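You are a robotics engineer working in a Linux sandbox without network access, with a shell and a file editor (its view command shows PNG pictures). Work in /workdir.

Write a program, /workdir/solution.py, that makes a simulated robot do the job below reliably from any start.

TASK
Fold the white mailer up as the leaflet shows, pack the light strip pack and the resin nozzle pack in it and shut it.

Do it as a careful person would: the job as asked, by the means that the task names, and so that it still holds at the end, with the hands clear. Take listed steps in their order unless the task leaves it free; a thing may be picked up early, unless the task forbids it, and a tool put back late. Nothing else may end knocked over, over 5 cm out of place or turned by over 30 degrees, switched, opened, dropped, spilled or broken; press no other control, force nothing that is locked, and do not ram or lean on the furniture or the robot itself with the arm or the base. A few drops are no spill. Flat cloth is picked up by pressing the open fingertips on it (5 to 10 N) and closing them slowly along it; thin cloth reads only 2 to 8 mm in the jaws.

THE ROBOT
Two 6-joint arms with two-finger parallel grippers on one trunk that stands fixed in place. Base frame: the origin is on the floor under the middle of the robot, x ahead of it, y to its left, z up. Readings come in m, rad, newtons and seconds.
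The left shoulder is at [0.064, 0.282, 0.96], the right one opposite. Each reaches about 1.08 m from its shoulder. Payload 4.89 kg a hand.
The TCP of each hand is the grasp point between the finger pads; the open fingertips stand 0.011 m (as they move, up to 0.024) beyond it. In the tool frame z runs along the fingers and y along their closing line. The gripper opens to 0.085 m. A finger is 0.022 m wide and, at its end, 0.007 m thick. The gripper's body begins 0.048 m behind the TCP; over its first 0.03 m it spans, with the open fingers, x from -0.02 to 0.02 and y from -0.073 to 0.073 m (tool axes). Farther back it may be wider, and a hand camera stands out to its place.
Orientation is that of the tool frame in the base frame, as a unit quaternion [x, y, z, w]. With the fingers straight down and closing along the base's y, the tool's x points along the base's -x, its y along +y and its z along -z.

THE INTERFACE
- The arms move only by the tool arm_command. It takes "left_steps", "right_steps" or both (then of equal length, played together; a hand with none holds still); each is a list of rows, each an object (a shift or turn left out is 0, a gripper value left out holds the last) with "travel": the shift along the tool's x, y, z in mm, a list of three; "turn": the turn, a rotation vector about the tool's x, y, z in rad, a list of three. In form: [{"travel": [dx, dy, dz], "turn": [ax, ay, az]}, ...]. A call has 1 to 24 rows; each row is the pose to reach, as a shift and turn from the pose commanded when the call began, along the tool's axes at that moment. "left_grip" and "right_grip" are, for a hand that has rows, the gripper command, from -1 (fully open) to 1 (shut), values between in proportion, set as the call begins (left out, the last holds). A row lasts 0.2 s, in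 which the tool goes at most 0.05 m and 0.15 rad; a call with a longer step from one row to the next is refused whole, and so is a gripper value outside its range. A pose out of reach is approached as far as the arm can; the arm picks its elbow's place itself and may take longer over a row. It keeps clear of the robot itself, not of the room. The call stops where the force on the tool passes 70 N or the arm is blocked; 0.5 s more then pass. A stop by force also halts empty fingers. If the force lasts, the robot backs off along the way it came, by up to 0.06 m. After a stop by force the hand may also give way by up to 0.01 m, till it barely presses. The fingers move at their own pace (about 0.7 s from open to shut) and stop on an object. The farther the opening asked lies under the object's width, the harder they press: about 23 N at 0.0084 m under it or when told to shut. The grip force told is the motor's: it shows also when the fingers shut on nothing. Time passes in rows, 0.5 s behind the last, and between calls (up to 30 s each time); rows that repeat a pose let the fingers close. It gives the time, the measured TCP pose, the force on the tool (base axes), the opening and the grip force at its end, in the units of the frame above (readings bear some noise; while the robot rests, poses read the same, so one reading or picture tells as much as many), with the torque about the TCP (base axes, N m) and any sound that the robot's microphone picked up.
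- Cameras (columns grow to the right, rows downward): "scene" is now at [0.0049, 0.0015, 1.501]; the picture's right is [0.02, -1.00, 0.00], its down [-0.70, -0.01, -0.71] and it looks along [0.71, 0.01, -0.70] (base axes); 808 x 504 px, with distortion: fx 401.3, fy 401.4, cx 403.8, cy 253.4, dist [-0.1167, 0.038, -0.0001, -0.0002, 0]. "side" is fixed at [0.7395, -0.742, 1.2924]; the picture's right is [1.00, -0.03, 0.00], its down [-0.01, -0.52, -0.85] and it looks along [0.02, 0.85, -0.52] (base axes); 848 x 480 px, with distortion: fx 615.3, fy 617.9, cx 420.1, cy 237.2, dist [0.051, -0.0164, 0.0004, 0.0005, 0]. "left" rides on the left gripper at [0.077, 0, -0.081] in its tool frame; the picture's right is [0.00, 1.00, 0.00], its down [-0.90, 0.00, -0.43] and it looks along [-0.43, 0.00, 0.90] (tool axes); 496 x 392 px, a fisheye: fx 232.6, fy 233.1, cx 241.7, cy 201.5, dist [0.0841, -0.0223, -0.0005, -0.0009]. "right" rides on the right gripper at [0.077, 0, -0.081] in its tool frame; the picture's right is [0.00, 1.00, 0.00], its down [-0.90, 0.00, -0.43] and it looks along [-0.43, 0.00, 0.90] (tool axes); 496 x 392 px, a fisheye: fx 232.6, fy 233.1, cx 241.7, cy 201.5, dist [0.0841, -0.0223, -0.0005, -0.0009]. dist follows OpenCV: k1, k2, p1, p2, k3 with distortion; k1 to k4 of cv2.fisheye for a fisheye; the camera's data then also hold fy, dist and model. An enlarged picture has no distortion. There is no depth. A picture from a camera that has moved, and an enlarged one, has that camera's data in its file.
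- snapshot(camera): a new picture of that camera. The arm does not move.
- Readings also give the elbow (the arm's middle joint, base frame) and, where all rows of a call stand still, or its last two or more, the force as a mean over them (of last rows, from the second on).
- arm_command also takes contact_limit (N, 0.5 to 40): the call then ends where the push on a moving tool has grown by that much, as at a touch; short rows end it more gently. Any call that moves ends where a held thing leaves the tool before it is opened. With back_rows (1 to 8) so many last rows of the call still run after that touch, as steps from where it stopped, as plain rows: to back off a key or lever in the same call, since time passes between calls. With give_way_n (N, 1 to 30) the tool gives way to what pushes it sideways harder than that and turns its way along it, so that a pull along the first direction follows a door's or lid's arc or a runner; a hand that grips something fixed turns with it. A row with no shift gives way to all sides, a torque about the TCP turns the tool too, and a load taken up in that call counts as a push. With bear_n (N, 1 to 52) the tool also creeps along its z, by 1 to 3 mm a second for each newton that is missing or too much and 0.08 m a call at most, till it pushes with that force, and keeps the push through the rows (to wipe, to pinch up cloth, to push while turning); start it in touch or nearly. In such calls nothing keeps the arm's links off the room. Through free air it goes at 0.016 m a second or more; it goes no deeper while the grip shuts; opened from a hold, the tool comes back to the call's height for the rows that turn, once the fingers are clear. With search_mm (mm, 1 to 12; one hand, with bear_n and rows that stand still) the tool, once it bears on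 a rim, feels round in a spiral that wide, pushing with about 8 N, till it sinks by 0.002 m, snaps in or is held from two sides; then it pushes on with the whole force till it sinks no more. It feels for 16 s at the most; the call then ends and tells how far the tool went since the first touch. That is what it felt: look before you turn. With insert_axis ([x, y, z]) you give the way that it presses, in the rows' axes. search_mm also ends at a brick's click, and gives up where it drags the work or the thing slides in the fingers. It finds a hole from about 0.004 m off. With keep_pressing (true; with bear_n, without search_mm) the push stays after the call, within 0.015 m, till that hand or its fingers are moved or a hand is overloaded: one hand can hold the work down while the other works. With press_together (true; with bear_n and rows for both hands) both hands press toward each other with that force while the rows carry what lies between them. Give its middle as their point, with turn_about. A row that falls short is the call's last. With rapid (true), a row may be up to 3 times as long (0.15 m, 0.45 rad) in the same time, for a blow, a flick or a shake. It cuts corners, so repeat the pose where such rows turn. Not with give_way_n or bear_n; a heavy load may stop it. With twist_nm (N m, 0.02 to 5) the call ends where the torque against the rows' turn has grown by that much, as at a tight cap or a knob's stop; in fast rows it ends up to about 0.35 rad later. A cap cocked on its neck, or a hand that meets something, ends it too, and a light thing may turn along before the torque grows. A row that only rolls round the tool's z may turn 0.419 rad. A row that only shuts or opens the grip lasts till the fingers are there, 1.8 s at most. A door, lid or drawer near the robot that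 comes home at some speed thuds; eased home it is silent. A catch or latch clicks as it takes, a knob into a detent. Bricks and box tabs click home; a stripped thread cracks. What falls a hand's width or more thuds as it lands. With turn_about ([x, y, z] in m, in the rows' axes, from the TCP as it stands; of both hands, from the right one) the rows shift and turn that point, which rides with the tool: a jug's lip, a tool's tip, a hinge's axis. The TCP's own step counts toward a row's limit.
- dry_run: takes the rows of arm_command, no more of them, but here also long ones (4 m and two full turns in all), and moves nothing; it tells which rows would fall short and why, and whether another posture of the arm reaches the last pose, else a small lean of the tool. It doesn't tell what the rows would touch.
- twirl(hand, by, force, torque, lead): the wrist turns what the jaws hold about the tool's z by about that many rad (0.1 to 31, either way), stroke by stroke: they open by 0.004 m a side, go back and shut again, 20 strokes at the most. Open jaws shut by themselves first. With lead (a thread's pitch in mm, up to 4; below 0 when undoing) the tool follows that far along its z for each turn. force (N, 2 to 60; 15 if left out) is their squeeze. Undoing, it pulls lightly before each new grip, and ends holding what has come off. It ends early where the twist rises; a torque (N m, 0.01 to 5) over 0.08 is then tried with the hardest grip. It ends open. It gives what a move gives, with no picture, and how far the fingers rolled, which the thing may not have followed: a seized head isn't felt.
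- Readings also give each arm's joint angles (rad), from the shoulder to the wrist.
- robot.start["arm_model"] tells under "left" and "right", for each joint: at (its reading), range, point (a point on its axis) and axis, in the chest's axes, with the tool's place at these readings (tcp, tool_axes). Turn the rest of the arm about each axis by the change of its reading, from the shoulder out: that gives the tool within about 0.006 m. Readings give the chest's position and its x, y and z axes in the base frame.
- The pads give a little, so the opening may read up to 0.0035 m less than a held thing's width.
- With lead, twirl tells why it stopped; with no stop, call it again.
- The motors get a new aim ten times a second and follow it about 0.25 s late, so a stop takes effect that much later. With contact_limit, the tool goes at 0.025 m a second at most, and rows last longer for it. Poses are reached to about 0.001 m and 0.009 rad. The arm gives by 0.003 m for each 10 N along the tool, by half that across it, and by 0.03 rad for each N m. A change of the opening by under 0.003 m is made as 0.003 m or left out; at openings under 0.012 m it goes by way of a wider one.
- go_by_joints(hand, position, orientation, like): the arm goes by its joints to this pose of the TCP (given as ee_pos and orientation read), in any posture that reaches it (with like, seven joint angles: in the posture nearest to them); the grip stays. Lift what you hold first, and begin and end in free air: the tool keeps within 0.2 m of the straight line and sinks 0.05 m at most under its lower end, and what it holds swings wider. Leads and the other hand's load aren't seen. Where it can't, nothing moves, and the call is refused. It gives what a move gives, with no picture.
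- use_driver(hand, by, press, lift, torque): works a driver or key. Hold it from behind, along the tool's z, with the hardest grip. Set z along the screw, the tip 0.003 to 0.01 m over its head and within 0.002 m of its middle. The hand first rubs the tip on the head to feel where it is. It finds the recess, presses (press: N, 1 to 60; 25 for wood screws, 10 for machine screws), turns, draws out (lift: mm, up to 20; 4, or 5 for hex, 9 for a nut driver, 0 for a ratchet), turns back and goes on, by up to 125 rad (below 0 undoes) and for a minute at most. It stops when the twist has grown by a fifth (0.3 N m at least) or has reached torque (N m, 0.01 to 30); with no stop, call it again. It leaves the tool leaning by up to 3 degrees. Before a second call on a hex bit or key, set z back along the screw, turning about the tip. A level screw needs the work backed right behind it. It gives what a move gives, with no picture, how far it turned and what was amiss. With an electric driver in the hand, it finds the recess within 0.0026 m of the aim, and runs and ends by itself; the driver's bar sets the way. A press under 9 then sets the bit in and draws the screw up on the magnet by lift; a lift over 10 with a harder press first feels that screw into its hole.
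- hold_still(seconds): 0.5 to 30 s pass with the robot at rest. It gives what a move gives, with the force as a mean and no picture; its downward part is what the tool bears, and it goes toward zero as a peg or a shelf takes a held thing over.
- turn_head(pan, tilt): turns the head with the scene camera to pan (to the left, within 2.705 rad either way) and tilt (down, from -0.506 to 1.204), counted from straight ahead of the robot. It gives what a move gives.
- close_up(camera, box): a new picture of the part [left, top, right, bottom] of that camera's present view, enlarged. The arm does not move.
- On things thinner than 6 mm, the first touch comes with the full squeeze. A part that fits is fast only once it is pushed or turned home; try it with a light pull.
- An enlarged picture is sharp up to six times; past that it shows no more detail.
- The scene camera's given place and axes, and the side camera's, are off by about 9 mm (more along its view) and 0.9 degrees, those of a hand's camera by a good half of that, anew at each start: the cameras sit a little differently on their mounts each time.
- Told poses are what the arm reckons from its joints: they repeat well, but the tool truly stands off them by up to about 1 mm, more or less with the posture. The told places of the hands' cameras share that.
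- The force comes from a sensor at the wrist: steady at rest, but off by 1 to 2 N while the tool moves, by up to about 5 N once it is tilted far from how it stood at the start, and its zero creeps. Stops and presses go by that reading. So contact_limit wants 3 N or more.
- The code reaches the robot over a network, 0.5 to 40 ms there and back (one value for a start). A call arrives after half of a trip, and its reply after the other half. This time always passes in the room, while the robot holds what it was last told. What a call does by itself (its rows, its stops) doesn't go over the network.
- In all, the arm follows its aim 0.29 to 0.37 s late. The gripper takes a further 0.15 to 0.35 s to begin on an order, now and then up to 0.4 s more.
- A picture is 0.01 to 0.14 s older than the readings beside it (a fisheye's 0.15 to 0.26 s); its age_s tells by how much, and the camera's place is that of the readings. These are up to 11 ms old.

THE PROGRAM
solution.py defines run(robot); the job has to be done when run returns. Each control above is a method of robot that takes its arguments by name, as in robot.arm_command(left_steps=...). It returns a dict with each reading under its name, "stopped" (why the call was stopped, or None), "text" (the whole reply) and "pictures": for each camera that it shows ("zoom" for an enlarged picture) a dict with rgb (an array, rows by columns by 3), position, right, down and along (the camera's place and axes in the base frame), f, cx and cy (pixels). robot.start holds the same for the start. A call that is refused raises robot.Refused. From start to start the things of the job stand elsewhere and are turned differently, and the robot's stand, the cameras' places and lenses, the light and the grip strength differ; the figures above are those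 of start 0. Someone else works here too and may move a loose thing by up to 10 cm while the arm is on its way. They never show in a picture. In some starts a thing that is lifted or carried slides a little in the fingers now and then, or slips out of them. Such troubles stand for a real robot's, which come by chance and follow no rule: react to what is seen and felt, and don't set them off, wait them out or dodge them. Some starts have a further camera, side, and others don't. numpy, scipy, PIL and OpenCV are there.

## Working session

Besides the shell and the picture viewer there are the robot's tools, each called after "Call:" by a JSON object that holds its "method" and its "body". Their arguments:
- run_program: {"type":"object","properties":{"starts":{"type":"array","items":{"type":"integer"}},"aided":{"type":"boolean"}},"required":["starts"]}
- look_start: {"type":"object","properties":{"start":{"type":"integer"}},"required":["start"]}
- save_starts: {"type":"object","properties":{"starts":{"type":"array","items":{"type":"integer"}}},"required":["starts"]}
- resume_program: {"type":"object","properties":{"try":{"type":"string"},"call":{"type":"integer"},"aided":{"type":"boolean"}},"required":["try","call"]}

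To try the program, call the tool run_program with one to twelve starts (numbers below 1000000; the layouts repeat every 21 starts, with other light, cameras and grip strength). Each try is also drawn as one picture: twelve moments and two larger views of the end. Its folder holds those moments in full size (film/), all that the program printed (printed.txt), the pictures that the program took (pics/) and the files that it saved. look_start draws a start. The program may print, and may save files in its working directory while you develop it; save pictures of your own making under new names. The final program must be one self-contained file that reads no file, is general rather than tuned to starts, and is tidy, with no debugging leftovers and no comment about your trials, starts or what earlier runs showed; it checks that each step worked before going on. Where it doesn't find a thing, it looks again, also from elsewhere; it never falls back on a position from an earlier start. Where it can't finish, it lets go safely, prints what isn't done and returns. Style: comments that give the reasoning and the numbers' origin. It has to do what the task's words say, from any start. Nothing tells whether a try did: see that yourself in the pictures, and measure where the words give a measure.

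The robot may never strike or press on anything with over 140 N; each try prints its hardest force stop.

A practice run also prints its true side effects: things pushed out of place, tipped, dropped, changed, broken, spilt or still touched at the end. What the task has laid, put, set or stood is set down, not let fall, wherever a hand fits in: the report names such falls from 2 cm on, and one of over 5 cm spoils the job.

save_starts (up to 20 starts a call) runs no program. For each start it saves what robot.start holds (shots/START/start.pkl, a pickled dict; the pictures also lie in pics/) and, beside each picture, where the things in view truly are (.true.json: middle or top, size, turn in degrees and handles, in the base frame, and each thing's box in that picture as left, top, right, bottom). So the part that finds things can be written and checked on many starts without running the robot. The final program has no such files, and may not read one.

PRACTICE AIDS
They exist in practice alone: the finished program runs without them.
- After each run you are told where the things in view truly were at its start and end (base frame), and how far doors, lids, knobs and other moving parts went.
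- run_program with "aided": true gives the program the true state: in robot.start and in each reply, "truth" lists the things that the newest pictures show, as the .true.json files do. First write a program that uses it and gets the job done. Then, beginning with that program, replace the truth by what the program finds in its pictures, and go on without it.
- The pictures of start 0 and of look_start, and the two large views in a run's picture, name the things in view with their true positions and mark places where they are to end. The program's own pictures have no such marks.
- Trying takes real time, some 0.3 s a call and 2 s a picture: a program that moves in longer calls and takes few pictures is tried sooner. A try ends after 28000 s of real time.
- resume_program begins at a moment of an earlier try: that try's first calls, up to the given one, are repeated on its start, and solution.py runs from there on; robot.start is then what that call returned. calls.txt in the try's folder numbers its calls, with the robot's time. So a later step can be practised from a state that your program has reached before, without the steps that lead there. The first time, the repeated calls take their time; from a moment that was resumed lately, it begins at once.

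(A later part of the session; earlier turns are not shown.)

```bash
cd /workdir && sed -n 330,620p src/c_bench.py
```

```text
            planned = self.box
            self.survey()
            lying = np.vstack(Mailer(Frame(0 * Z, 0), self.folds).outlines())
            lying = lying[lying[:, 2] < 10]
            room = np.array(list(rooms(self.box)))
            at_edge = self.box.near(table.place(table.front + EDGE, table.local(self.box.origin)[1]), 3.5, skew or 0)
            if room.max() > 0 and (at_edge or not skew):
                note('  station', (table.local(self.box.origin) - [table.front, table.left, 0])[:2], '%.1f' % wrap(self.box.yaw - table.yaw + 90), room)  #dev
                return np.minimum(room, 8).argmax()
            if goal is None:
                goal, planned = best_place(), self.box
            # Even on a short way the card lags up to 6 mm and 2 degrees behind the hand: the next move allows for it.
            self.shift(Frame(goal.origin + np.clip(planned.origin - self.box.origin, -6, 6),
                             goal.yaw + np.clip(wrap(planned.yaw - self.box.yaw), -2, 2)))
        raise Trouble("the mailer does not follow the hand")

    # ---- shifting the mailer

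    def shift(self, goal):
        """One move toward this place, or of a pack that is in the way."""
        if self.folds["back"] > 60:
            yaw = self.box.yaw
            ends = [np.r_[frame.point(-54 * V), yaw + wrap(frame.yaw - yaw)] for frame in (self.box, goal)]
            if not self.clear_packs([frame_at(row, -54 * V) for row in np.linspace(*ends, 20)]):
                self.slide(goal)
            return
        ways = self.ways_to(goal)
        if self.clear_packs([frame_at(row, self.grip_point()) for row in np.vstack(ways)]):
            return
        # How far a wide turn came out has to be seen before the mailer goes near the edge.
        self.drag(np.vstack(ways[:2] if abs(wrap(goal.yaw - self.box.yaw)) > 10 else ways))

    def handiest(self, stages, frames):
        """The first of these stages for which the arm has room in all the frames, else the least cramped."""
        return max(stages, key=lambda stage: min(20, *(self.arm_room(frame, [stage]) for frame in frames)))

    def slide(self, goal):
        """The standing front wall is a handle: pinched by its middle, the box goes just where the hand goes."""
        c, s = cos_sin(self.folds["front"])
        grips = [Stage(side, [tips_at((0, -54 - height * c, 1.4 + height * s),
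                                      attitude(back=self.folds["front"] - 90, spin=90) @ turn(V, lean))
                              for height in (30, 95)], None)
                 for lean in (0, 27, -27) for side in (self.lead, -self.lead)]
        side, (grip, above), _ = self.handiest(grips, (self.box, goal))
        self.approach(side, above, 30, 120)
        self.feel_to(side, grip, 8)
        self.pinch(side, "front wall")
        self.box = goal
        self.go(side, grip, step=12, still=2)
        self.go(side, opening=30, still=4)
        self.go(side, above, shifted(above, (120, 0, 50)), step=25)
        self.park(side)

    def grip_point(self):
        return BLANK_MIDDLE if self.flat() else BASE_HOLD.point[1] * V

    def ways_to(self, goal):
        """Three ways, as rows of x, y, z (of the grip point) and yaw: to where it can turn, the turn, and the rest.

        On the spot, the table holds the wide card against turning better than two fingertips turn it.
        Once the card slides, little of that friction is left: so it is turned while it goes in circles.
        """
        def line(a, b):
            return np.linspace(a, b, 2 + int(np.linalg.norm((b - a)[:2]) / 20))

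        table, swing = self.table, wrap(goal.yaw - self.box.yaw)
        start = np.r_[self.box.point(self.grip_point()), self.box.yaw]
        end = goal.point(self.grip_point())
        pivot = start.copy()
        if self.flat() and (abs(swing) > 10 or abs(goal.local(start[:3])[0]) > 30):
            # Here the blank is off the mat, the table carries it all round, and the leaflet's foot is out of its way.
            point = table.point((min(table.front + 185, table.back - 280), table.local(end)[1], 0))
            beyond = max(np.linalg.norm(from_shoulder(self.lead, point)) - 905, 0)
            pivot[:3] = point - 1.2 * beyond * table.axes[:, 0]
        circles = int(np.ceil((abs(swing) - 0.7) / 12))
        turning = [pivot]
        for t in np.linspace(0, 1, 12 * circles + 1)[1:]:
            c, s = cos_sin(135 + 360 * circles * t)
            turning.append(pivot + np.r_[table.axes @ (14 + 20 * c, -14 + 20 * s, 0), swing * t])
        return line(start, pivot), np.array(turning), line(turning[-1], np.r_[end, turning[-1][3]])

    def drag(self, way):
        """Slides the mailer under two fingertips: rubber grips the card better than the card grips the table."""
        # The wrist has room for 84 degrees of the card's turn, half on each side of straight ahead.
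        way = way[np.abs(way[:, 3] - way[0, 3]) <= 84]
        # The pads creep: the card follows by 94 % of the way and two thirds of the turn. The arm gives by 2 mm.
        hand_way = way[0] + (way - way[0]) * [1.06, 1.06, 1, 1.5]
        hand_way[-1, :2] += 2 * unit(way[-1, :2] - way[-2, :2])
        frames = [frame_at(row, self.grip_point()) for row in hand_way]

        def hold(side):
            if not self.flat():
                return BASE_HOLD
            ahead = bearing(side, hand_way[:, :3].mean(0)) - 90 - (hand_way[0, 3] + hand_way[-1, 3]) / 2
            return Hold(BLANK_MIDDLE + CARD * Z, turn(Z, side * wrap(ahead)) @ attitude(back=-15), 85)

        side = self.handiest([Stage(side, [held(hold(side))], None) for side in (self.lead, -self.lead)], frames).side
        if self.flat():
            self.hold(side, hold(side), 14, height=110)
            self.felt_height = fingertip_at(self.hands.pose(side), self.hands.opening(side))[:, 2].min() - CARD
        else:
            self.press_base(side, 14)
        pose = self.here(side)
        self.bear(side, 14, *[self.box.local_pose(frame.pose(pose, side), side) for frame in frames], step=13, still=3)
        self.box = frame_at(way[-1], self.grip_point())
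        self.let_go(side, (0, 0, 70))
        self.park(side)

    def under_duster(self):
        """The points of the flat blank, 4 mm apart, on which the duster lies."""
        grid = plan_grid((-212, -112), (213, 270), CARD, 4).reshape(-1, 3)
        grid = grid[np.any([within(index, grid) for index in range(len(SIDES))], axis=0)]
        camera = self.eyes.zoom(self.box.point(grid))
        pixels = camera.project(self.box.point(grid))
        yellow = sample(coloured(camera, "duster", self.eyes.greys["scene"]), pixels.reshape(1, -1, 2))[0]
        return grid[(yellow > 0) & camera.shows(pixels)]

    def draw_from_under_duster(self):
        """Draws the blank away 25 mm at a time. A duster that comes along is caught, and is not pulled any farther."""
        covered = self.under_duster()
        # Under 25 points (4 square cm) is a mere fringe, or the blur of a cloth that lies beside the card.
        while len(covered) > 25:
            start = np.r_[self.box.point(BLANK_MIDDLE), self.box.yaw]
            away = self.box.axes @ unit((BLANK_MIDDLE - covered.mean(0)) * (1, 1, 0))
            try:
                self.drag(np.linspace(start, start + np.r_[25 * away, 0], 3))
                self.survey()
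            except Trouble as trouble:
                raise Impasse(f"the blank does not come out from under the duster: {trouble}") from trouble
            before, covered = covered, self.under_duster()
            if len(covered) > 0.8 * len(before):
                raise Impasse("the duster is caught on the blank")

    # ---- handling the packs

    def find_pack(self, name):
        """The pack's frame, v along it. The head looks first, then the hand from above."""
        table, height = self.table, self.box.origin[2]
        for misfit, pack in find_packs(self.eyes.zoom(table.corners), name, self.eyes.greys["scene"], height):
            if misfit < 3 and table.inside(pack.origin) > -40:
                return pack
        places = [self.loose[name].origin] if name in self.loose else []
        for place in places + [table.point((table.front + ahead, table.right + 170, 0)) for ahead in (100, 280)]:
            self.travel(self.lead, self.over(self.lead, place, 180), 85, height=260)
            pack = self.pack_under_hand(name, height)
            if pack and table.inside(pack.origin) > -40:
                return pack
        raise Trouble(f"the {name} is not to be seen")

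    def pack_under_hand(self, name, height):
        side = self.lead
        self.go(side, still=1)
        camera = self.eyes.shot(HAND[side])
        # Near the pack, the fingers shine in its colour.
        for y in np.outer((1, -1), self.hands.opening(side) / 2 + np.array([-4, 14])):
            paint_block(camera, camera.picture["rgb"], self.hands.pose(side), (-14, 14), y, (-20, 24), (0, 0, 0))
        found = find_packs(camera, name, self.eyes.greys[HAND[side]], height)
        self.pack_seen(camera, name, height, found)  #dev
        return found[0][1] if found and found[0][0] < 3 else None

    def over_pack(self, pack, z):
        """The pose with the fingertips z above the pack's underside.

        The hand leans 15 degrees along the pack, as it must in the box to clear the lid. An upright
        hand reaches 900 mm, and 4.7 mm more for each degree that it leans: far off it leans sideways, too.
        """
        side = self.lead
        outward = from_shoulder(side, pack.origin)
        across, along, _ = unit(outward) @ pack.axes
        lacking = np.linalg.norm(outward) - 875 - 4.7 * 15 * along
        out = -side * np.sign(across) * np.clip(lacking / 4.7 / max(abs(across), 0.3), 0, 10)
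        return self.box.local_pose(pack.pose(tips_at((0, 3, z), attitude(out=out, back=-15), 48), side), side)

    def pick(self, name, pack):
        side = self.lead
        yaw = bearing(side, pack.origin) - 90
        pack = Frame(pack.origin, yaw + wrap(pack.yaw - yaw, 180))
        # The hand's own pictures are the more exact, and show whether the pack is still there on the way down.
        heights, clear = [65, 30], 110 if self.flat() else 260
        for _ in range(8):
            aimed = pack
            self.travel(side, self.over_pack(aimed, heights[0]), 66, height=clear)
            pack = self.pack_under_hand(name, aimed.origin[2])
            if pack is None:
                raise Trouble(f"the {name} is not where it was")
            pack = Frame(pack.origin, aimed.yaw + wrap(pack.yaw - aimed.yaw, 180))
            heights, clear = (heights[1:], 0) if pack.near(aimed, 12, 10) else ([65, 30], 110)
            if not heights:
                break
        else:
            raise Trouble(f"the {name} does not stay in its place")
        self.go(side, self.over_pack(pack, 25), step=15)
        lowest = self.over_pack(pack, 9)
        if self.go(side, lowest, step=4, contact_limit=7) or self.short_of(side, lowest) > 3:
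            raise Trouble(f"the fingers find no room beside the {name}")
        self.grip_lightly(name)
        self.carry(self.here(side, (0, 0, 24)), step=8)

    def grip_lightly(self, name):
        """A grip of 2 N bears several times the carton's weight, and one of 4 N may already dent it.

        Each millimetre under its 48 mm adds 2 to 3 N, and the jaws miss their aim by up to half a
        millimetre: so they creep up on it. They make no steps under 3 mm, and open in between.
        """
        side = self.lead
        for opening in np.arange(47.3, 44, -0.2):
            self.go(side, opening=opening, still=6)
            note('  grip %.1f: %.1f %.1f' % (opening, self.hands.opening(side), self.hands.read(side, 'grip_force')))  #dev
            if self.hands.read(side, "grip_force") > 1.7:
                self.hands.carrying = True
                return
            self.go(side, opening=52, still=4)
        raise Trouble(f"the {name} is not in the jaws")

    def has_pack(self):
        """Empty jaws read up to 0.3 N."""
        return self.hands.carrying and self.hands.read(self.lead, "grip_force") > 0.4

    def carry(self, *poses, step=20):
        self.go(self.lead, *poses, step=step)
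        note('  carried %.1f' % self.hands.read(self.lead, 'grip_force'))  #dev
        if not self.has_pack():
            raise Trouble("the pack has slipped out of the jaws")

    def set_down(self):
        """Lowers the pack till it stands on something, and lets go. A touch high up has to be felt twice."""
        side = self.lead
        point, axes = self.here(side)
        lowest = np.r_[point[:2], 6 + tip_depth(48) * -axes[2, 2]], axes
        for _ in range(2):
            if not self.go(side, lowest, step=4, contact_limit=5) or self.here(side)[0][2] < lowest[0][2] + 8:
                break
        self.hands.carrying = False
        self.go(side, opening=54, still=4)
        self.go(side, (np.r_[point[:2], 110], axes), step=12)

    def clear_packs(self, way):
        """Moves a pack aside that lies in the mailer's way, or where the hands will work. True if it did."""
        if self.flat():
            self.loose = {name: self.find_pack(name) for name in PACKS}
        table, goal = self.table, way[-1]
        # Where the right arm hardly reaches the table, the box will have to go to meet it all along the edge.
        strip = 260 * (self.lead == LEFT)
        edges = Mailer(Frame(0 * Z, 0), self.folds).edge_points(0 * EDGE_PANEL)[EDGE_CUT] * (1, 1, 0)
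        now, swept = cKDTree(way[0].point(edges)), cKDTree(np.vstack([frame.point(edges) for frame in way]))

        def room(pack):
            """The flat side flaps end at u = 213 mm, and a hand that leans outward needs 25 mm more."""
            rim = pack.point(PACK_RIM)
            # A pack that the mailer only leaves behind may lie as close as it likes.
            needed = min(20, now.query(rim)[0].min() - 2)
            return min(swept.query(rim)[0].min() - needed, (np.abs(goal.local(rim)) - (238, 200, np.inf)).max(1).min(),
                       table.local(rim)[:, 0].min() - table.front - strip if strip else np.inf)

        in_way = [name for name, pack in self.loose.items() if room(pack) < 0]
        if not in_way:
            return False
        spots = [table.place(x, y) for x in np.arange(table.front + 60, table.back - 60, 10)
                 for y in np.arange(table.right + 42, table.left - 388, 10)]
        spots = [spot for spot in spots if np.linalg.norm(from_shoulder(self.lead, spot.origin)) < 900
                 and room(spot) > 10 and swept.query(spot.point(PACK_RIM))[0].min() > 30]
        for name in sorted(in_way, key=lambda name: table.local(self.loose[name].origin)[1]):
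            free = [spot for spot in spots
                    if not any(crowded(spot, pack) for other, pack in self.loose.items() if other != name)]
            if free:
                pack = self.loose[name]
                spot = min(free, key=lambda spot: np.linalg.norm(spot.origin - pack.origin) - 3 * min(room(spot), 20))
                if strip:
                    corner = table.point((table.back - 90, table.right, 0))
                    spot = min(free, key=lambda spot: np.linalg.norm((spot.origin - corner) @ table.axes * (3, 1, 0)))
                self.pick(name, pack if self.flat() else self.find_pack(name))
                self.carry(self.over_pack(spot, 33))
                self.set_down()
                self.loose[name] = spot
                self.park(self.lead)
                return True
        raise Trouble(f"there is no free place for the {in_way[0]}")


def crowded(*packs):
    """Whether two packs leave each other less than 35 mm at the sides, for the fingers, or 20 mm at the ends."""
    return any((np.abs(a.local(b.point(PACK_RIM))[:, :2]) < (59, 62)).all(1).any() for a, b in (packs, packs[::-1]))


def frame_at(row, point):
    """The frame whose `point` lies at a row's x, y and z, turned by the row's yaw."""
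    return Frame(row[:3] - turn(Z, row[3]) @ point, row[3])
```

```bash
cd /workdir && sed -n 1,330p src/d_job.py
```

```text
# ------------------------------------------------------------------------------------------------
# The ways of the fingertips. Places follow from the mailer's shape above: the end walls stand at
# v = -54 and 54, the ears hinge at u = 84.8, the side walls at 88.2, the rim is 60.6 high, and the
# upright lid's tuck flap hinges at 164.9. The hands lean so that linkage and camera clear the card,
# the table's edge and the other hand.

LID_HINGE = np.array([0, 54, 60.6])
ENDS = {"back": 1, "front": -1}
LOW = attitude(out=30, back=-35)

# Where there is a choice, the later holds lean farther, for an arm that is short of reach or of room.
BACK_HOLD = Hold((40, 90, CARD), attitude(out=10, spin=90), 24)
FLAP_HOLDS = (Hold((182, 12, CARD), attitude(out=5, spin=90), 50), Hold((182, 12, CARD), attitude(out=28, spin=90), 50),
              Hold((181, -5, CARD), turn(Z, 35) @ attitude(back=-25), 40))
FLOOR_HOLDS = Hold((46, -3, CARD), attitude(out=11, spin=90), 24), Hold((12, 22, CARD), attitude(back=-25), 40)
WALL_HOLD = Hold((89, -3, 62), attitude(out=32, spin=90), 70)
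TUCK_HOLDS = (Hold((20, 54, 183), attitude(back=-5, spin=90), 0),
              Hold((40, 54, 183), attitude(out=25, back=-5, spin=90), 0))
# Leaning 38 degrees, the palm meets the 62 mm high wall before the fingertips meet the base.
LOCK_HOLD = Hold((84.7, 18, 8), attitude(back=-38), 12)
EAR_TIPS = Hold((86, 8, 22), attitude(back=-33), 0)
# The hand's lean (out, back) under the flat side flap, and at the upright one.
FLAP_LEANS = ((30, -35), (30, -35)), ((-10, -35), (20, -25))
# In the box, the hand leans 15 degrees to clear the lid.
IN_BOX = attitude(back=-15)
WHOLE_BOX = list(product((-80, 80), (-46, 46), [0]))


def under_edge(u, edge, axes=LOW):
    """Two poses that bring the shut fingers under card that overhangs the table up to v = edge."""
    return [touching(np.array([u, edge + v, -24]), Z, axes) for v in (-20, 12)]


def under_base(angle):
    """Under the flat front wall, with the base turned up about the back wall's crease."""
    c, s = cos_sin(angle)
    return touching(np.array([35, 54 - 152 * c, 1.4 + 152 * s]), s * V + c * Z, LOW)


def on_front(angle):
    c, s = cos_sin(angle)
    return touching(np.array([35, -54 - 45 * c, 1.4 + 45 * s]), s * V + c * Z,
                    attitude(out=30, back=np.interp(angle, (30, 130), (-35, -15))))


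def on_back(angle, u=50):
    """The fingers start under the lid's far end, where the gap is widest, and slide down toward the wall."""
    c, s = cos_sin(angle)
    radius = np.interp(angle, (45, 85, 130), (180, 145, 70))
    return touching(np.array([u, 54 + radius * c, 1.4 + radius * s]), -s * V + c * Z,
                    attitude(out=np.interp(angle, (110, 145), (58, 35)),
                             back=np.interp(angle, (30, 70, 100), (-10, 22, 10))))


def on_ear(end, angle):
    c, s = cos_sin(angle)
    radius = np.interp(angle, (70, 110), (42, 36))
    if end < 0:
        axes = attitude(out=np.interp(angle, (0, 90, 140), (15, 25, 20)),
                        back=np.interp(angle, (0, 90, 140), (-15, -5, 5)))
    else:
        axes = attitude(out=np.interp(angle, (40, 90, 140), (45, 32, 20)),
                        back=np.interp(angle, (0, 40, 90, 140), (12, 8, -7, -17)))
    point, axes = touching(np.array([84.8 + radius * c, end * (54 - radius * s), 10]), -s * U - end * c * V, axes)
    # A push high up would fold the wall instead of the ear: the fingertip runs 3 mm over the card.
    return point + Z * (CARD + 3.2 - fingertip_at((point, axes))[:, 2].min()), axes


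def under_flap(lean, angle):
    """Under the part of the side flap that overhangs the table."""
    c, s = cos_sin(angle)
    (out, last_out), (back, last_back) = zip(*lean)
    axes = attitude(np.interp(angle, (20, 93), (out, last_out)), np.interp(angle, (50, 93), (back, last_back)))
    point = np.array([88.2 + 90 * c, np.interp(angle, (20, 60), (-38, -25)), 1.4 + 90 * s])
    return touching(point, -s * U + c * Z, axes)


def on_flap(angle):
    """The inboard finger of the open hand rolls the flap up and over; the other comes to stand outside it.

    `angle` counts on from the outer wall's 90 degrees through both top creases. The way runs 1.5 mm
    outside the true one, because a wall that is pushed past upright folds the ears in.
    """
    outer, roll = min(angle, 90), max(angle - 90, 0)
    place = np.array([89.7, 10, 1.4])
    for length, slope in ((58.9, outer), (7, outer + roll / 2),
                          (np.interp(roll, (0, 90, 120, 135), (36, 30, 35, 44)), outer + roll)):
        c, s = cos_sin(slope)
        place = place + length * np.array([c, 0, s])
    out = np.interp(angle, (40, 90, 135, 180, 210, 225), (55, 50, 40, 25, 15, 8))
    return touching(place, -s * U + c * Z, attitude(out=out, back=-38), 40)


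def inside_lid(angle):
    """On the lid's inner face, `angle` up from lying flat behind the box."""
    c, s = cos_sin(angle)
    return touching(LID_HINGE + [50, 85 * c, 85 * s], s * V - c * Z, attitude(out=25, back=-25))


def on_wing(angle):
    c, s = cos_sin(angle)
    axes = turn(Z, np.interp(angle, (0, 90, 150), (15, -15, -45))) @ attitude(out=65)
    return touching(np.array([77.1 + 36 * c, 54 - 36 * s, 118]), -s * U - c * V, axes)


def on_lid(pose, angle):
    """A pose written for the upright lid, carried along as the lid closes by `angle`."""
    swing = turn(U, angle)
    return LID_HINGE + swing @ (pose[0] - LID_HINGE), swing @ pose[1]


def tuck_bent(top, angle):
    """The pinching hand tips forward about the crease; the lid leans back 20 degrees to keep the wrist clear."""
    swing = turn(U, angle)
    return on_lid(tips_at((20, 54, 164.9) + swing @ (18 * Z), swing @ TUCK_HOLDS[0].axes), -20 * angle / top)


def on_tuck(lid, tuck, lean, radius=34):
    """The front finger of the hand, open by 34 mm, on the tuck flap's outer face."""
    c, s = cos_sin(lid + tuck)
    point = LID_HINGE + turn(U, lid) @ (104.3 * Z) + radius * np.array([0, -s, c])
    return touching(point, np.array([0, -c, -s]), attitude(back=lean, spin=90), 34)


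def under_tuck(lid, tuck, lean):
    """The tuck flap's free edge rests against the side of the shut fingers, 18 mm above their tips."""
    axes = attitude(back=lean)
    edge = LID_HINGE + turn(U, lid) @ (104.3 * Z + turn(U, tuck) @ (52.8 * Z))
    return tips_at(edge + axes @ [11 + CARD / 2, 0, 18], axes)


def astride(lid):
    """One fingertip on the tuck flap and one on the lid: the corner between them cannot open.

    Held at 114 degrees, the flap passes inside the front wall.
    """
    point, axes = on_tuck(lid, 114, min(0, 38 - lid), 30)
    outside, along_tuck = turn(U, lid) @ V, turn(U, lid + 114) @ Z
    rear = point + axes @ [0, -17, tip_depth(34)]
    gap = (rear - LID_HINGE) @ outside - CARD / 2
    return point - along_tuck * gap / (along_tuck @ outside), axes


def on_top(angle, lean):
    """The rear finger on the lid, 73 mm from its hinge, and the front one 34 mm nearer the edge."""
    rear = LID_HINGE + turn(U, angle) @ [0, CARD / 2, 73.4]
    return tips_at(rear, attitude(back=lean, spin=90), 34, -17)


# ------------------------------------------------------------------------------------------------
# The job

# A crease of this card springs back by about 60 degrees from the farthest that it was bent (by
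# half, if that was less than 120), and by less when it is held there for ten seconds.
SPRING_BACK = 60


class Job(Bench):
    def __init__(self, robot):
        super().__init__(robot)
        self.clicks_before = {}

    def fold(self, crease, bend, top, least, limit):
        """Bends a crease to `top` degrees, and on toward `limit` if it then rests at under `least`."""
        for _ in range(3):
            if self.folds[crease] >= least:
                return
            self.expect({crease: max(top - SPRING_BACK, top / 2)})
            bend(top)
            self.look()
            top = min(top + least + 4 - self.folds[crease], limit)
        if self.folds[crease] < least - 5:
            raise Trouble(f"the {crease} does not stay folded")

    def reach_under(self, side, poses):
        self.travel(side, poses[0], 0, height=110)
        self.go(side, poses[1], step=15)

    # ---- leaflet, picture 1: the blank lies flat, the lid away from the robot

    def lay_out(self):
        self.park(*HAND)
        if self.table is None:
            self.find_blank()
            from_above = self.calibrate()
            self.table = Table(self.eyes.shot("scene"), from_above, self.box)
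            self.draw_from_under_duster()
        self.end_wall_station()
        # The folding happens here and near here, so this is where the cameras have to be exact.
        self.calibrate()
        self.table.origin[2] = self.box.origin[2]

    # ---- picture 2: front and back wall

    def end_wall_station(self):
        """Brings the front wall over the table's edge. Tells which hand folds the back wall, and the other's hold."""
        under, back = under_edge(35, -113), [on_back(16, 120), *map(on_back, (16, 45, 70, 100, 150))]
        choices = list(product((self.lead, -self.lead), FLAP_HOLDS))
        ways = [[Stage(-side, under + [under_base(40), under_base(75)], BACK_HOLD),
                 Stage(-side, under + [on_front(70), on_front(150), held(hold)], BASE_HOLD),
                 Stage(side, back, hold)] for side, hold in choices]
        self.survey()
        return choices[self.station(ways, skew=2.6 if self.folds["front"] < 75 else None)]

    def end_walls(self):
        side, hold = self.end_wall_station()
        if self.folds["back"] < 22 and self.folds["front"] < 20:
            self.crease_back(-side)
        if self.folds["back"] < 60:
            self.press_base(side, 28)
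            self.fold("front", partial(self.front_wall, -side), 146, 80, 153)
            self.hold(-side, hold, 30)
            self.let_go(side, (0, 0, 60), (100, 0, 100))
        else:
            self.hold(-side, hold, 30)
        self.look()
        # Past 151 degrees the lid would strike the front wall.
        self.fold("back", partial(self.back_wall, side), 145, 80, 151)
        self.let_go(-side, (30, 0, 100))

    def crease_back(self, side):
        """No finger gets under the lid while it lies flat. So the back wall is held down and the overhanging
        front is lifted by 75 degrees: laid down again, the blank keeps its lid 30 degrees up."""
        self.hold(-side, BACK_HOLD, 20)
        self.reach_under(side, under_edge(35, -113))
        self.expect({"back": 31})
        self.go(side, *map(under_base, np.linspace(0, 75, 12)), step=12, still=5)
        self.log('base up', side)  #dev
        self.go(side, *map(under_base, np.linspace(75, 20, 6)), step=20)
        self.go(side, self.here(side, (0, -45, 0)))
        self.go(side, self.here(side, (120, 0, 60)))
        self.let_go(-side, (0, 0, 140))

    def front_wall(self, side, top):
        self.reach_under(side, under_edge(35, -113))
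        self.go(side, *map(on_front, np.linspace(0, 130, 14)), step=8, still=2)
        self.overbend(side, on_front, -1, top)
        self.go(side, self.here(side, (20, -30, 30)), self.here(side, (150, -30, 100)))

    def back_wall(self, side, top):
        self.travel(side, on_back(16, 120), 0)
        self.go(side, on_back(16), step=20)
        self.go(side, *map(on_back, np.linspace(16, 130, 20)), step=12, still=2)
        self.overbend(side, on_back, 1, top)
        self.go(side, self.here(side, (130, 0, 20)))

    def overbend(self, side, push, end, top):
        """Bends a wall on from 130 degrees until the fingertip, as measured, holds it at `top`.

        From 130 degrees on the ears meet the flaps and push back, and the arm gives under that load.
        """
        asked = 130
        for _ in range(5):
            corners = fingertip_at(self.box.local_pose(self.hands.pose(side), side))
            outward, up = end * corners[:, 1] - 54, corners[:, 2] - 1.4
            reached = np.degrees(np.arctan2(up, outward) + 1.4 / np.hypot(up, outward)).max()
            if reached > top - 0.7 or np.linalg.norm(self.hands.force(side)) > 30:
                break
            way = np.linspace(asked, asked + (top - reached) * 1.2, 4)
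            self.go(side, *map(push, way[1:]), step=3, still=3)
            asked = way[-1]
        self.log('over %.1f %.1f' % (asked, reached), side)  #dev
        self.hands.wait(12)
        self.go(side, *map(push, np.linspace(asked, 70, 14)), step=15)

    # ---- picture 3: the four ears

    def ear(self, side, end):
        def bend(top):
            # Overbending the wall leaves its ears up to 25 degrees bent back; the fingers come down behind that.
            self.swing(side, push, -48, top, (50, 0, 30), 130)
            self.hands.wait(5)
            self.go(side, *map(push, np.linspace(top, 60, 8)), step=8)
            self.go(side, self.here(side, (60, 0, 50)))

        push = partial(on_ear, ENDS[end])
        poses = [shifted(push(-48), (50, 0, 95)), shifted(push(-48), (50, 0, 30)), *map(push, (-48, 45, 150))]
        self.hold(-side, FLAP_HOLDS[self.station([[Stage(side, poses, hold)] for hold in FLAP_HOLDS])], 30)
        # From 65 degrees on, the rising side wall pushes an ear the rest of the way.
        self.fold(f"{HAND[side]} {end} ear", bend, 150, 65, 165)
        self.let_go(-side, (30, 0, 100))

    def swing(self, side, push, start, top, offset, height):
        """Comes in by way of `offset`, and takes a small flap round from behind `start` degrees to `top`."""
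        self.travel(side, shifted(push(start), offset), 0, height)
        self.go(side, push(start), step=20)
        self.go(side, *map(push, np.linspace(start, 90, 10)), step=6)
        self.go(side, *map(push, np.linspace(90, top, 6)), step=5, still=3)

    # ---- pictures 4 and 5: the side walls go up, roll in over the ears and lock in the base

    def locked(self, side):
        """The tabs cannot be seen in their slots, but they click as they go home."""
        return self.hands.clicks > self.clicks_before.get(side, np.inf)

    def raise_side(self, side):
        """At 43 degrees there is room for the open hand between the flap and the table."""
        def lift(top):
            push = partial(under_flap, lean)
            self.reach_under(side, under_edge(178, -50, push(0)[1]))
            self.go(side, *map(push, np.linspace(0, 50, 6)), step=10)
            self.go(side, *map(push, np.linspace(50, top, 6)), step=6, still=10)
            self.log('side up', side)  #dev
            self.go(side, *map(push, np.linspace(top, 33, 6)), step=15)
            self.go(side, self.here(side, (40, -50, 0)))

        choices = list(zip(FLAP_LEANS, FLOOR_HOLDS)) + list(product(FLAP_LEANS, [WALL_HOLD] * self.locked(-side)))
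        ways = [[Stage(side, [*under_edge(178, -50, attitude(*lean[0])), under_flap(lean, 60), under_flap(lean, 96),
                              shifted(under_flap(lean, 33), (40, -50, 0))], hold)] for lean, hold in choices]
        # The finger goes under the flap at u = 178, where each degree of skew takes 3 mm of the overhang.
        lean, hold = choices[self.station(ways, skew=1.5)]
        self.hold(-side, hold, 24)
        self.fold(f"{HAND[side]} wall", lift, 93, 43, 100)
        self.let_go(-side, (0, 0, 60), (130, -20, 110))

    def side_wall(self, side):
        wall, top, inner, *ears = (f"{HAND[side]} {name}" for name in ("wall", "top", "inner", "front ear", "back ear"))
        if not self.locked(side):
            self.survey()
            if self.folds[wall] < 38:
                self.raise_side(side)
            holds = [FLOOR_HOLDS[0]] + [WALL_HOLD] * self.locked(-side)
            roll = [shifted(on_flap(39), (30, 0, 15)), *map(on_flap, (39, 90, 135, 180, 225)), held(LOCK_HOLD)]
            helping = Stage(-side, [held(EAR_TIPS), inside_lid(108), inside_lid(53)], LOCK_HOLD)
            ways = [[Stage(side, roll, hold), helping] for hold in holds]
            self.hold(-side, holds[self.station(ways, carried=[85 * U, -85 * U])], 24)
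            self.expect(dict.fromkeys((wall, top, inner), 50))
            self.unsure.update(ENDS)
```

```bash
cd /workdir && sed -n 330,630p src/d_job.py
```

```text
            self.unsure.update(ENDS)
            self.roll_side(side)
            self.lock(side)
        if self.locked(side):
            self.folds.update(dict.fromkeys((top, inner, *ears), 90))
            self.unsure -= {top, inner}
            self.expect({wall: 90, "front": 88, "back": 86})
            self.survey()
        if not self.locked(side) or self.folds[wall] < 80:
            raise Trouble(f"the {wall} has not locked")

    def roll_side(self, side):
        self.travel(side, shifted(on_flap(39), (30, 0, 15)), 40, height=170)
        self.go(side, on_flap(39), step=20)
        # The free flap pushes back with 10 N at most.
        caught = self.go(side, *map(on_flap, np.r_[39:90:5j, 90:225:13j]), step=7, still=2, contact_limit=16)
        self.fine('rolled', side)  #dev
        if caught:
            raise Trouble("the flap does not roll over the ears")

    def lock(self, side):
        """The jaws draw the inner wall upright, and the palm presses the top strip till the tabs click."""
        self.clicks_before[side] = self.hands.clicks
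        axes = LOCK_HOLD.axes
        # The inner finger keeps its place behind the card while the hand moves to the wall's middle, u = 84.7.
        self.go(side, tips_at((69.6, 18, 20), axes, 40), step=4, still=2)
        self.go(side, tips_at((79, 18, 19), axes, 22), opening=22, step=3, still=2)
        self.go(side, held(LOCK_HOLD, 14), opening=12, step=3, still=4)
        self.go(side, self.here(side, (0, 0, -15)), step=2, contact_limit=6)
        self.fine('touch', side)  #dev
        self.clamp(side)
        self.bear(side, 25, still=14, keep_pressing=True)
        self.fine('bear', side)  #dev
        self.let_go(-side, (0, 0, 60), (130, -20, 110))
        if not self.locked(side) and not self.locked(-side):
            self.square_walls(-side)
        for force in (32, 40, 46):
            if not self.locked(side):
                self.bear(side, 5, opening=13, still=8)
                self.clamp(side)
                self.bear(side, force, still=20, keep_pressing=True)
                self.fine('bear', side)  #dev
            if not self.locked(side):
                # Tabs that were drawn too far spring back across their slots.
                self.bear(side, force, opening=13, still=20, keep_pressing=True)
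                self.fine('open', side)  #dev
        if self.locked(side) and self.folds["lid"] > -5:
            self.lid_back(-side)
        self.unclamp(side)

    def clamp(self, side):
        """The tabs stand over their slots once the jaws read under 10 mm. A harder grip would only brake the press."""
        asked = 8.7
        for _ in range(4):
            self.go(side, opening=asked, still=7)
            if self.locked(side) or self.hands.opening(side) < 10:
                return
            asked -= self.hands.opening(side) - 9.2

    def square_walls(self, side):
        """End walls that lean outward lift their ears' tips, and these keep the top strip from going down.
        The free hand pinches the two tips on its own side and brings them down: that squares both walls."""
        self.travel(side, tips_at(EAR_TIPS.point + 3 * U, EAR_TIPS.axes, 36), 36, height=130)
        self.go(side, held(EAR_TIPS), opening=0, step=2, still=5)
        self.go(side, self.here(side, (0, 0, -17)), step=1, contact_limit=12)
        self.fine('ears down', -side)  #dev
        self.unclamp(side)
        self.fine('ears off', -side)  #dev

    def unclamp(self, side):
        self.open_jaws(side, 36)
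        self.let_go(side)
        point = np.r_[self.here(side)[0][:2], 130]
        self.go(side, (point, IN_BOX), (point + [110, 0, 20], IN_BOX), step=25)

    def lid_back(self, side):
        """Bends the lid till it rests 10 degrees back, clear of the other flap and of the hands over the box."""
        self.travel(side, inside_lid(108), 0, height=170)
        self.expect({"lid": -10})
        self.go(side, *map(inside_lid, np.linspace(108, 53, 7)), step=10, still=10)
        self.log('lid back', side)  #dev
        self.go(side, inside_lid(85), inside_lid(108), shifted(inside_lid(108), (120, -30, 20)))

    # ---- the packs go in side by side

    def packed(self, name):
        """Whether the head sees the pack's colour through the box's mouth; a pack inside fills a tenth of it."""
        mouth = self.box.point([(-76, -50, 61), (76, -50, 61), (76, 50, 61), (-76, 50, 61)])
        camera = self.eyes.zoom(mouth)
        inside = np.zeros(camera.picture["rgb"].shape[:2], "u1")
        cv2.fillConvexPoly(inside, camera.project(mouth).astype("i4"), 1)
        share = (coloured(camera, name, self.eyes.greys["scene"]) & inside).sum() / inside.sum()
        note('  share', name, round(share, 3))  #dev
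        return share > 0.04

    def pack_in(self, name):
        side = self.lead
        # The packs lie on the table's right part: they come in over the box's right wall. The left hand has its
        # forearm on the box's side, and passes the lid farther off.
        lane = 235 if side == RIGHT else 315
        stops = [tips_at((side * u, -8, z), IN_BOX, 48) for u, z in ((lane, 34), (175, 34), (175, 88))]
        self.station([[Stage(side, stops + [tips_at((u, 5, 9), IN_BOX) for u in (-24, 19)], None)]],
                     carried=WHOLE_BOX + [(lane, -8, 0)])
        if not self.packed(name):
            second = any(self.packed(other) for other in PACKS if other != name)
            if second:
                self.nudge()
            self.pick(name, self.find_pack(name))
            point, axes = self.here(side)
            # Low over the table, so that a slip does no harm: round the lid's wing, and up only beside the wall.
            self.carry((np.array([side * max(side * point[0], lane), *point[1:]]), axes), *stops[:2])
            self.pack_under_hand(name, self.box.origin[2] + 25)  #dev
            self.look()
            # The linkage is 122 mm wide at the rim's height, the mouth 160: the hand has 20 mm to either side.
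            u = -20 if second else 19
            self.carry(self.here(side, (0, 0, 54)), tips_at((u, -8, 88), IN_BOX, 48), tips_at((u, 3, 84), IN_BOX, 48))
            self.feel_to(side, tips_at((u, 5, 42), IN_BOX, 48), 6)
            self.set_down()
            self.pack_under_hand(name, self.box.origin[2] + CARD)  #dev
            self.go(side, tips_at((235, -8, 110), IN_BOX))
            self.survey()
            if not self.packed(name):
                raise Trouble(f"the {name} is not in the box")
        self.loose.pop(name, None)

    def nudge(self):
        """The open hand fits only into the middle of the box, so the first pack is pushed aside.

        It ends at u = 70, short of where the lid's wing comes down.
        """
        side = self.lead
        self.approach(side, tips_at((-24, -5, 80), IN_BOX), 0, 120)
        if not self.go(side, tips_at((-24, 5, 32), IN_BOX), tips_at((-24, 5, 9), IN_BOX), step=4, contact_limit=5):
            self.go(side, tips_at((10, 5, 9), IN_BOX), step=4, still=2, contact_limit=8)
        self.go(side, self.here(side, (-4, 0, 3)), self.here(side, (-4, 0, 80)), step=15)
        self.go(side, tips_at((235, -8, 110), IN_BOX))
        self.park(side)

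    # ---- picture 6: the lid's wings and its tuck flap

    def hold_tuck(self, side, hold):
        """Pinches the tuck flap, stands the lid upright and presses it on the back wall: that holds lid and box."""
        lid = self.folds["back"] + self.folds["lid"] - 90
        way = [(on_lid(held(hold), angle)[0], hold.axes) for angle in np.linspace(lid, 0, 4)]
        self.approach(side, shifted(way[0], (0, 6, 45)), 70, way[0][0][2] + 45)
        self.feel_to(side, way[0], 6)
        self.pinch(side, "tuck flap")
        self.expect({"lid": -2, "tuck": 4})
        self.go(side, *way, step=8)
        self.bear(side, 12, still=6, keep_pressing=True)
        self.look()

    def wings(self, side):
        def bend(top):
            self.swing(side, on_wing, -40, top, (60, 10, 20), 170)
            self.hands.wait(10)
            self.go(side, *map(on_wing, np.linspace(top, 65, 8)), step=8)
            self.go(side, self.here(side, (70, -10, 20)))

        ways = [[Stage(side, [*map(on_wing, range(-40, 161, 40))], hold)] for hold in TUCK_HOLDS]
        self.hold_tuck(-side, TUCK_HOLDS[self.station(ways)])
        # A wing that rests at under 80 degrees would come down on the side wall.
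        self.fold(f"{HAND[side]} wing", bend, 152, 80, 165)
        self.open_jaws(-side, 50)
        self.let_go(-side, (0, 0, 25), (170, -60, 35))
        self.expect({"lid": -5, "tuck": 0})

    def bend_tuck(self, side, top):
        pose = partial(tuck_bent, top)
        self.hold_tuck(side, TUCK_HOLDS[0])
        self.hands.aim[side] = self.hands.pose(side)
        self.expect({"lid": -9, "tuck": top / 2})
        self.go(side, *map(pose, np.linspace(0, top, 12)), step=15)
        self.log('tuck bent', side)  #dev
        self.hands.wait(10)
        self.go(side, *map(pose, np.linspace(top, top - 55, 6)), step=15)
        self.open_jaws(side, 24)
        point, axes = self.here(side)
        self.go(side, (point - 50 * axes[:, 2], axes), step=15)
        self.go(side, self.here(side, (150, 0, 20)))

    # ---- picture 7: shut

    def close(self):
        side = self.lead
        self.survey()
        # Inside the front wall, the tuck flap stands at 88 degrees or more and keeps the lid from springing up.
        if self.folds["lid"] < 78 and self.folds["tuck"] < 88:
            poses = [(on_lid(held(TUCK_HOLDS[0]), -15)[0], TUCK_HOLDS[0].axes), tuck_bent(100, 50), tuck_bent(100, 100),
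                     on_tuck(-8, 15, -8), *map(astride, (8, 38, 71)), on_top(93, 5)]
            sides = side, -side
            side = sides[self.station([[Stage(side, poses, WALL_HOLD)] for side in sides], carried=WHOLE_BOX)]
            self.hold(-side, WALL_HOLD, 25, height=130)
            if self.folds["lid"] > 10:
                self.reopen(side)
            # Half a right angle is enough for a fingertip to take the tuck flap from above.
            self.fold("tuck", partial(self.bend_tuck, side), 102, 35, 108)
            self.tuck_in(side)
            self.let_go(-side, (50, 0, 60))
        else:
            self.travel(side, on_top(50, 0), 34)
            self.go(side, on_top(72, 0), on_top(86, 5), step=5)
        # The lid comes to lie on the ears and the front wall at 92 degrees. Held there, its crease sets.
        self.go(side, on_top(98, 5), step=2, contact_limit=7, still=2)
        self.log('lid home', side)  #dev
        self.hands.wait(10)
        self.go(side, self.here(side, (0, 0, 25)), step=5)
        self.go(side, self.here(side, (0, 0, 80)))
        self.park(*HAND)
        self.hands.wait(10)
        self.look()
        self.check_lid()

    def reopen(self, side):
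        """From half shut, the flap would not clear the rim: the lid is pushed back till it rests about upright."""
        start = self.folds["lid"], self.folds["tuck"], -38
        way = [under_tuck(*row) for row in np.linspace(start, (-28, 30, -15), 12)]
        self.travel(side, shifted(way[0], -35 * V), 0)
        self.feel_to(side, way[0], 8)
        self.expect({"lid": -5, "tuck": 50})
        self.go(side, *way, step=10)
        self.log('reopened', side)  #dev
        self.hands.wait(10)
        self.go(side, *way[:3:-1], step=15)
        self.go(side, self.here(side, (0, -30, 30)), self.here(side, (150, -30, 70)))
        self.look()
        if self.folds["lid"] > 10:
            raise Trouble("the lid does not stay up")

    def tuck_in(self, side):
        # The push on the flap brings the lid 16 degrees forward.
        way = [on_tuck(*row) for row in np.linspace((-8, 15, -8), (8, 114, 0), 10)]
        self.travel(side, way[0], 34, height=240)
        self.expect({"lid": 0, "tuck": 55})
        self.go(side, *way, step=6)
        self.log('tuck in', side)  #dev
        self.go(side, *map(astride, np.linspace(8, 71, 13)), step=6, still=2)
        self.log('lid 68', side)  #dev
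        # The flap's edge is now 12 mm below the rim. The front finger lifts off, the rear one goes on.
        self.go(side, *[on_top(*pair) for pair in np.linspace((71, -33), (76, 0), 5)], step=5, still=2)
        self.go(side, *[on_top(*pair) for pair in np.linspace((76, 0), (86, 5), 4)], step=5, still=2)
        self.folds.update({"lid": 90, "tuck": 90})
        self.unsure.clear()

    def check_lid(self):
        """Compares the lid's front strip with its middle, and the front wall's thumb notch with the wall below it."""
        strips = (60, 0, 62), (60, -47, 62), (40, -55, 40), (4, -53, 57)
        points = self.box.point([[(u, v, z) for u in np.linspace(-half, half, 13)] for half, v, z in strips])
        camera = self.eyes.zoom(np.vstack(points))
        middle, front, wall, notch = np.median(camera.whiteness(camera.project(points)), axis=1)
        note('  lid', front / middle, notch / wall)  #dev
        # The inside of the box is a third as light as the card, or less.
        if front < 0.6 * middle or notch < 0.6 * wall:
            self.expect({"lid": 54, "tuck": 53})
            raise Trouble("the tuck flap is outside the front wall, and the lid has sprung half open")
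        # A lid that stands 3 degrees open shows the shaded tuck flap where its front strip should be.
        if front < 0.88 * middle:
            raise Trouble("the lid is not quite down")

    def steps(self):
        def both(name, step, first):
            return [(name.format(HAND[side]), partial(step, side)) for side in (first, -first)]

        return [("lay the blank at the table's edge", self.lay_out),
                ("fold the front and back walls", self.end_walls),
                *[(f"fold the {HAND[side]} {end} ear", partial(self.ear, side, end)) for side in HAND for end in ENDS],
                *both("fold and lock the {} wall", self.side_wall, -self.lead),
                *[(f"pack the {name}", partial(self.pack_in, name)) for name in PACKS],
                *both("fold the lid's {} wing", self.wings, RIGHT),
                ("shut the lid", self.close)]


def run(robot):
    """Each step begins by looking and skips what is done, so after a trouble it is simply tried again."""
    job = Job(robot)
    steps, troubles = job.steps(), 0
    steps = job.resumed(steps)  #dev
    while steps:
        name, step = steps[0]
        try:
            job.begins(name)  #dev
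            step()
            steps, troubles = steps[1:], 0
        except (Trouble, robot.Refused, ValueError, IndexError, cv2.error) as trouble:
            # The last three come of a picture in which there is nothing to measure.
            troubles += 1
            print(f"While trying to {name}: {trouble}.")
            job.troubled()  #dev
            job.withdraw()
            if troubles > 3 or isinstance(trouble, Impasse):
                print("Not done:", "; ".join(name for name, _ in steps))
                return
    print("The mailer is folded, packed and shut.")
```

```bash
cd /workdir && cat dev/expo.py dev/vlib.py dev/sheet.py dev/lg.sh; ls runs/107_start341 | head -30; ls shots | wc -l; ls shots/341 shots/341/pics
```

```text
import glob,cv2,numpy as np,json,re
rows={}
for d in sorted(glob.glob('/workdir/runs/*_start*')):
    n=int(d.split('/')[-1][:3]); s=int(d.split('start')[1])
    if n<63: continue
    hand='left' if s%21==20 else 'right'
    f=sorted(glob.glob(d+f'/pics/*_{hand}.png'))
    f=[x for x in f if not x.split('/')[-1].startswith('000')]
    if len(f)<3: continue
    im=cv2.imread(f[2])[...,::-1]; w=im.min(2)
    c=w[20:220,90:420]
    t,_=cv2.threshold(c,0,255,cv2.THRESH_OTSU)
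    z=sorted(glob.glob(d+'/pics/*zoom.png'))
    if not z: continue
    zi=cv2.imread(z[0])[...,::-1]; zw=zi.min(2); tz,_=cv2.threshold(zw,0,255,cv2.THRESH_OTSU)
    rows[s]=(n,np.median(im[20:220,90:420][c<=t],axis=0),np.median(im[20:220,90:420][c>t],axis=0),np.median(zi[zw<=tz],axis=0),np.median(zi[zw>tz],axis=0))
L=sorted(rows.items(),key=lambda kv:kv[1][1][0])
print(len(L))
for s,r in L[:6]+L[-14:]: print(s,s%21,*r)
print('scene')
L=sorted(rows.items(),key=lambda kv:kv[1][3][0])
for s,r in L[:3]+L[-4:]: print(s,s%21,*r)
import sys,glob,pickle,json,time,numpy as np,cv2
sys.path.insert(0,'/workdir/dev')
exec(''.join(open(f).read() for f in sorted(glob.glob('/workdir/src/*.py'))))
np.set_printoptions(precision=2,suppress=True,linewidth=200)
def overlay(cam,m,k=1.0,reach=2):
    im=cv2.resize(cam.picture['rgb'][...,::-1],None,fx=k,fy=k,interpolation=cv2.INTER_CUBIC).copy()
    sh,f,px,st=m.edges(cam); off,s=find_steps(cam,px[sh],st[sh],reach)
    for p,q in zip(px[sh],s): cv2.circle(im,tuple(int(v) for v in np.round(((p+0.5)*k-0.5)*8)),10,(0,200,0) if q>0.5 else (0,0,255),-1,cv2.LINE_AA,3)
    return im
def true_frame(T):
    # averages all flat panel centres for finer resolution
    m=[t for t in T if t['name']=='white mailer'][0]; c=np.array(m['centre'])*1000
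    loc={'inner wall':(183.0,0),'wall top':(150.6,0),'outer wall':(117.6,0)}
    P=[(0,0)];Q=[c[:2]]
    for t in T:
        n=t['name'].replace('white mailer ','')
        if abs(t.get('now',9))>2: continue
        p={'front wall':(0,-83.6),'back wall':(0,83.6),'lid':(0,165.35),'tuck flap':(0,243.9)}.get(n)
        for k,v in loc.items():
            if n.endswith(k): p=(v[0]*(1 if n.startswith('right') else -1),0)
        if p: P.append(p);Q.append(np.array(t['centre'][:2])*1000)
    P=np.array(P,float)@[1,1j];Q=np.array(Q)@[1,1j]
    if len(P)<3: return Frame([*c[:2],730],m['yaw'])
    r=((Q-Q.mean())*(P-P.mean()).conj()).sum(); r/=abs(r); o=Q.mean()-r*P.mean()
    return Frame([o.real,o.imag,730],np.degrees(np.angle(r)))
def stream(r):
    f=open(f'/workdir/runs/{r}/data.pkl','rb'); out=[]
    while True:
        try: out.append(pickle.load(f))
        except EOFError: return out
def fat(p):
    p=dict(p); p['rgb']=cv2.imdecode(p['rgb'],1)
    if 'hands' in p: p['hands']=cv2.imdecode(p['hands'],0)
    return p
def pic(r,n):
    p=json.load(open(f'/workdir/runs/{r}/pics/{n}.json')); p['rgb']=cv2.imread(f'/workdir/runs/{r}/pics/{n}.png')[...,::-1].copy(); return p
import sys,cv2,numpy as np
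out=sys.argv[1]; cols=int(sys.argv[2]); w=int(sys.argv[3]); ims=[]
for f in sys.argv[4:]:
    im=cv2.imread(f); im=cv2.resize(im,(w,int(im.shape[0]*w/im.shape[1])),interpolation=cv2.INTER_AREA); cv2.putText(im,f.split('/')[-1][:-4],(4,14),0,0.45,(0,255,255),1); ims.append(im)
h=max(i.shape[0] for i in ims); ims=[np.pad(i,((0,h-i.shape[0]),(0,0),(0,0))) for i in ims]
while len(ims)%cols: ims.append(np.zeros_like(ims[0]))
cv2.imwrite(out,np.vstack([np.hstack(ims[i:i+cols]) for i in range(0,len(ims),cols)]))
#!/bin/bash
# short log: drops uneventful looks
for r in "$@"; do echo "##### $r"; python3 - "$r" <<'PY'
import sys,re
for l in open(f'/workdir/runs/{sys.argv[1]}/full.log'):
    l=l.rstrip()
    if l.startswith('  felt'): continue
    m=re.match(r'  look #\d+ ([\d.]+) moved \[ *(-?\d+) +(-?\d+)\] (-?[\d.]+) \| box \[ *(-?\d+) +(-?\d+) +(-?\d+)\] (-?\d+) t(\d+) (.*)\| ?(.*)',l)
    if m:
        g=m.groups()
        if float(g[0])>=0.8 and max(abs(int(g[i])) for i in (1,2,4,5))<3 and abs(float(g[3]))<1 and abs(int(g[7]))<2 and not g[9].strip(): continue
    print(re.sub(r' +',' ',l).replace('| box','|')[:200])
PY
done
calls.txt
film
film.png
pics
printed.txt
solution.py
140
shots/341:
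pics
start.pkl

shots/341/pics:
000_left.json
000_left.png
000_left.true.json
000_right.json
000_right.png
000_right.true.json
000_scene.json
000_scene.png
000_scene.true.json
000_side.json
000_side.png
000_side.true.json
```

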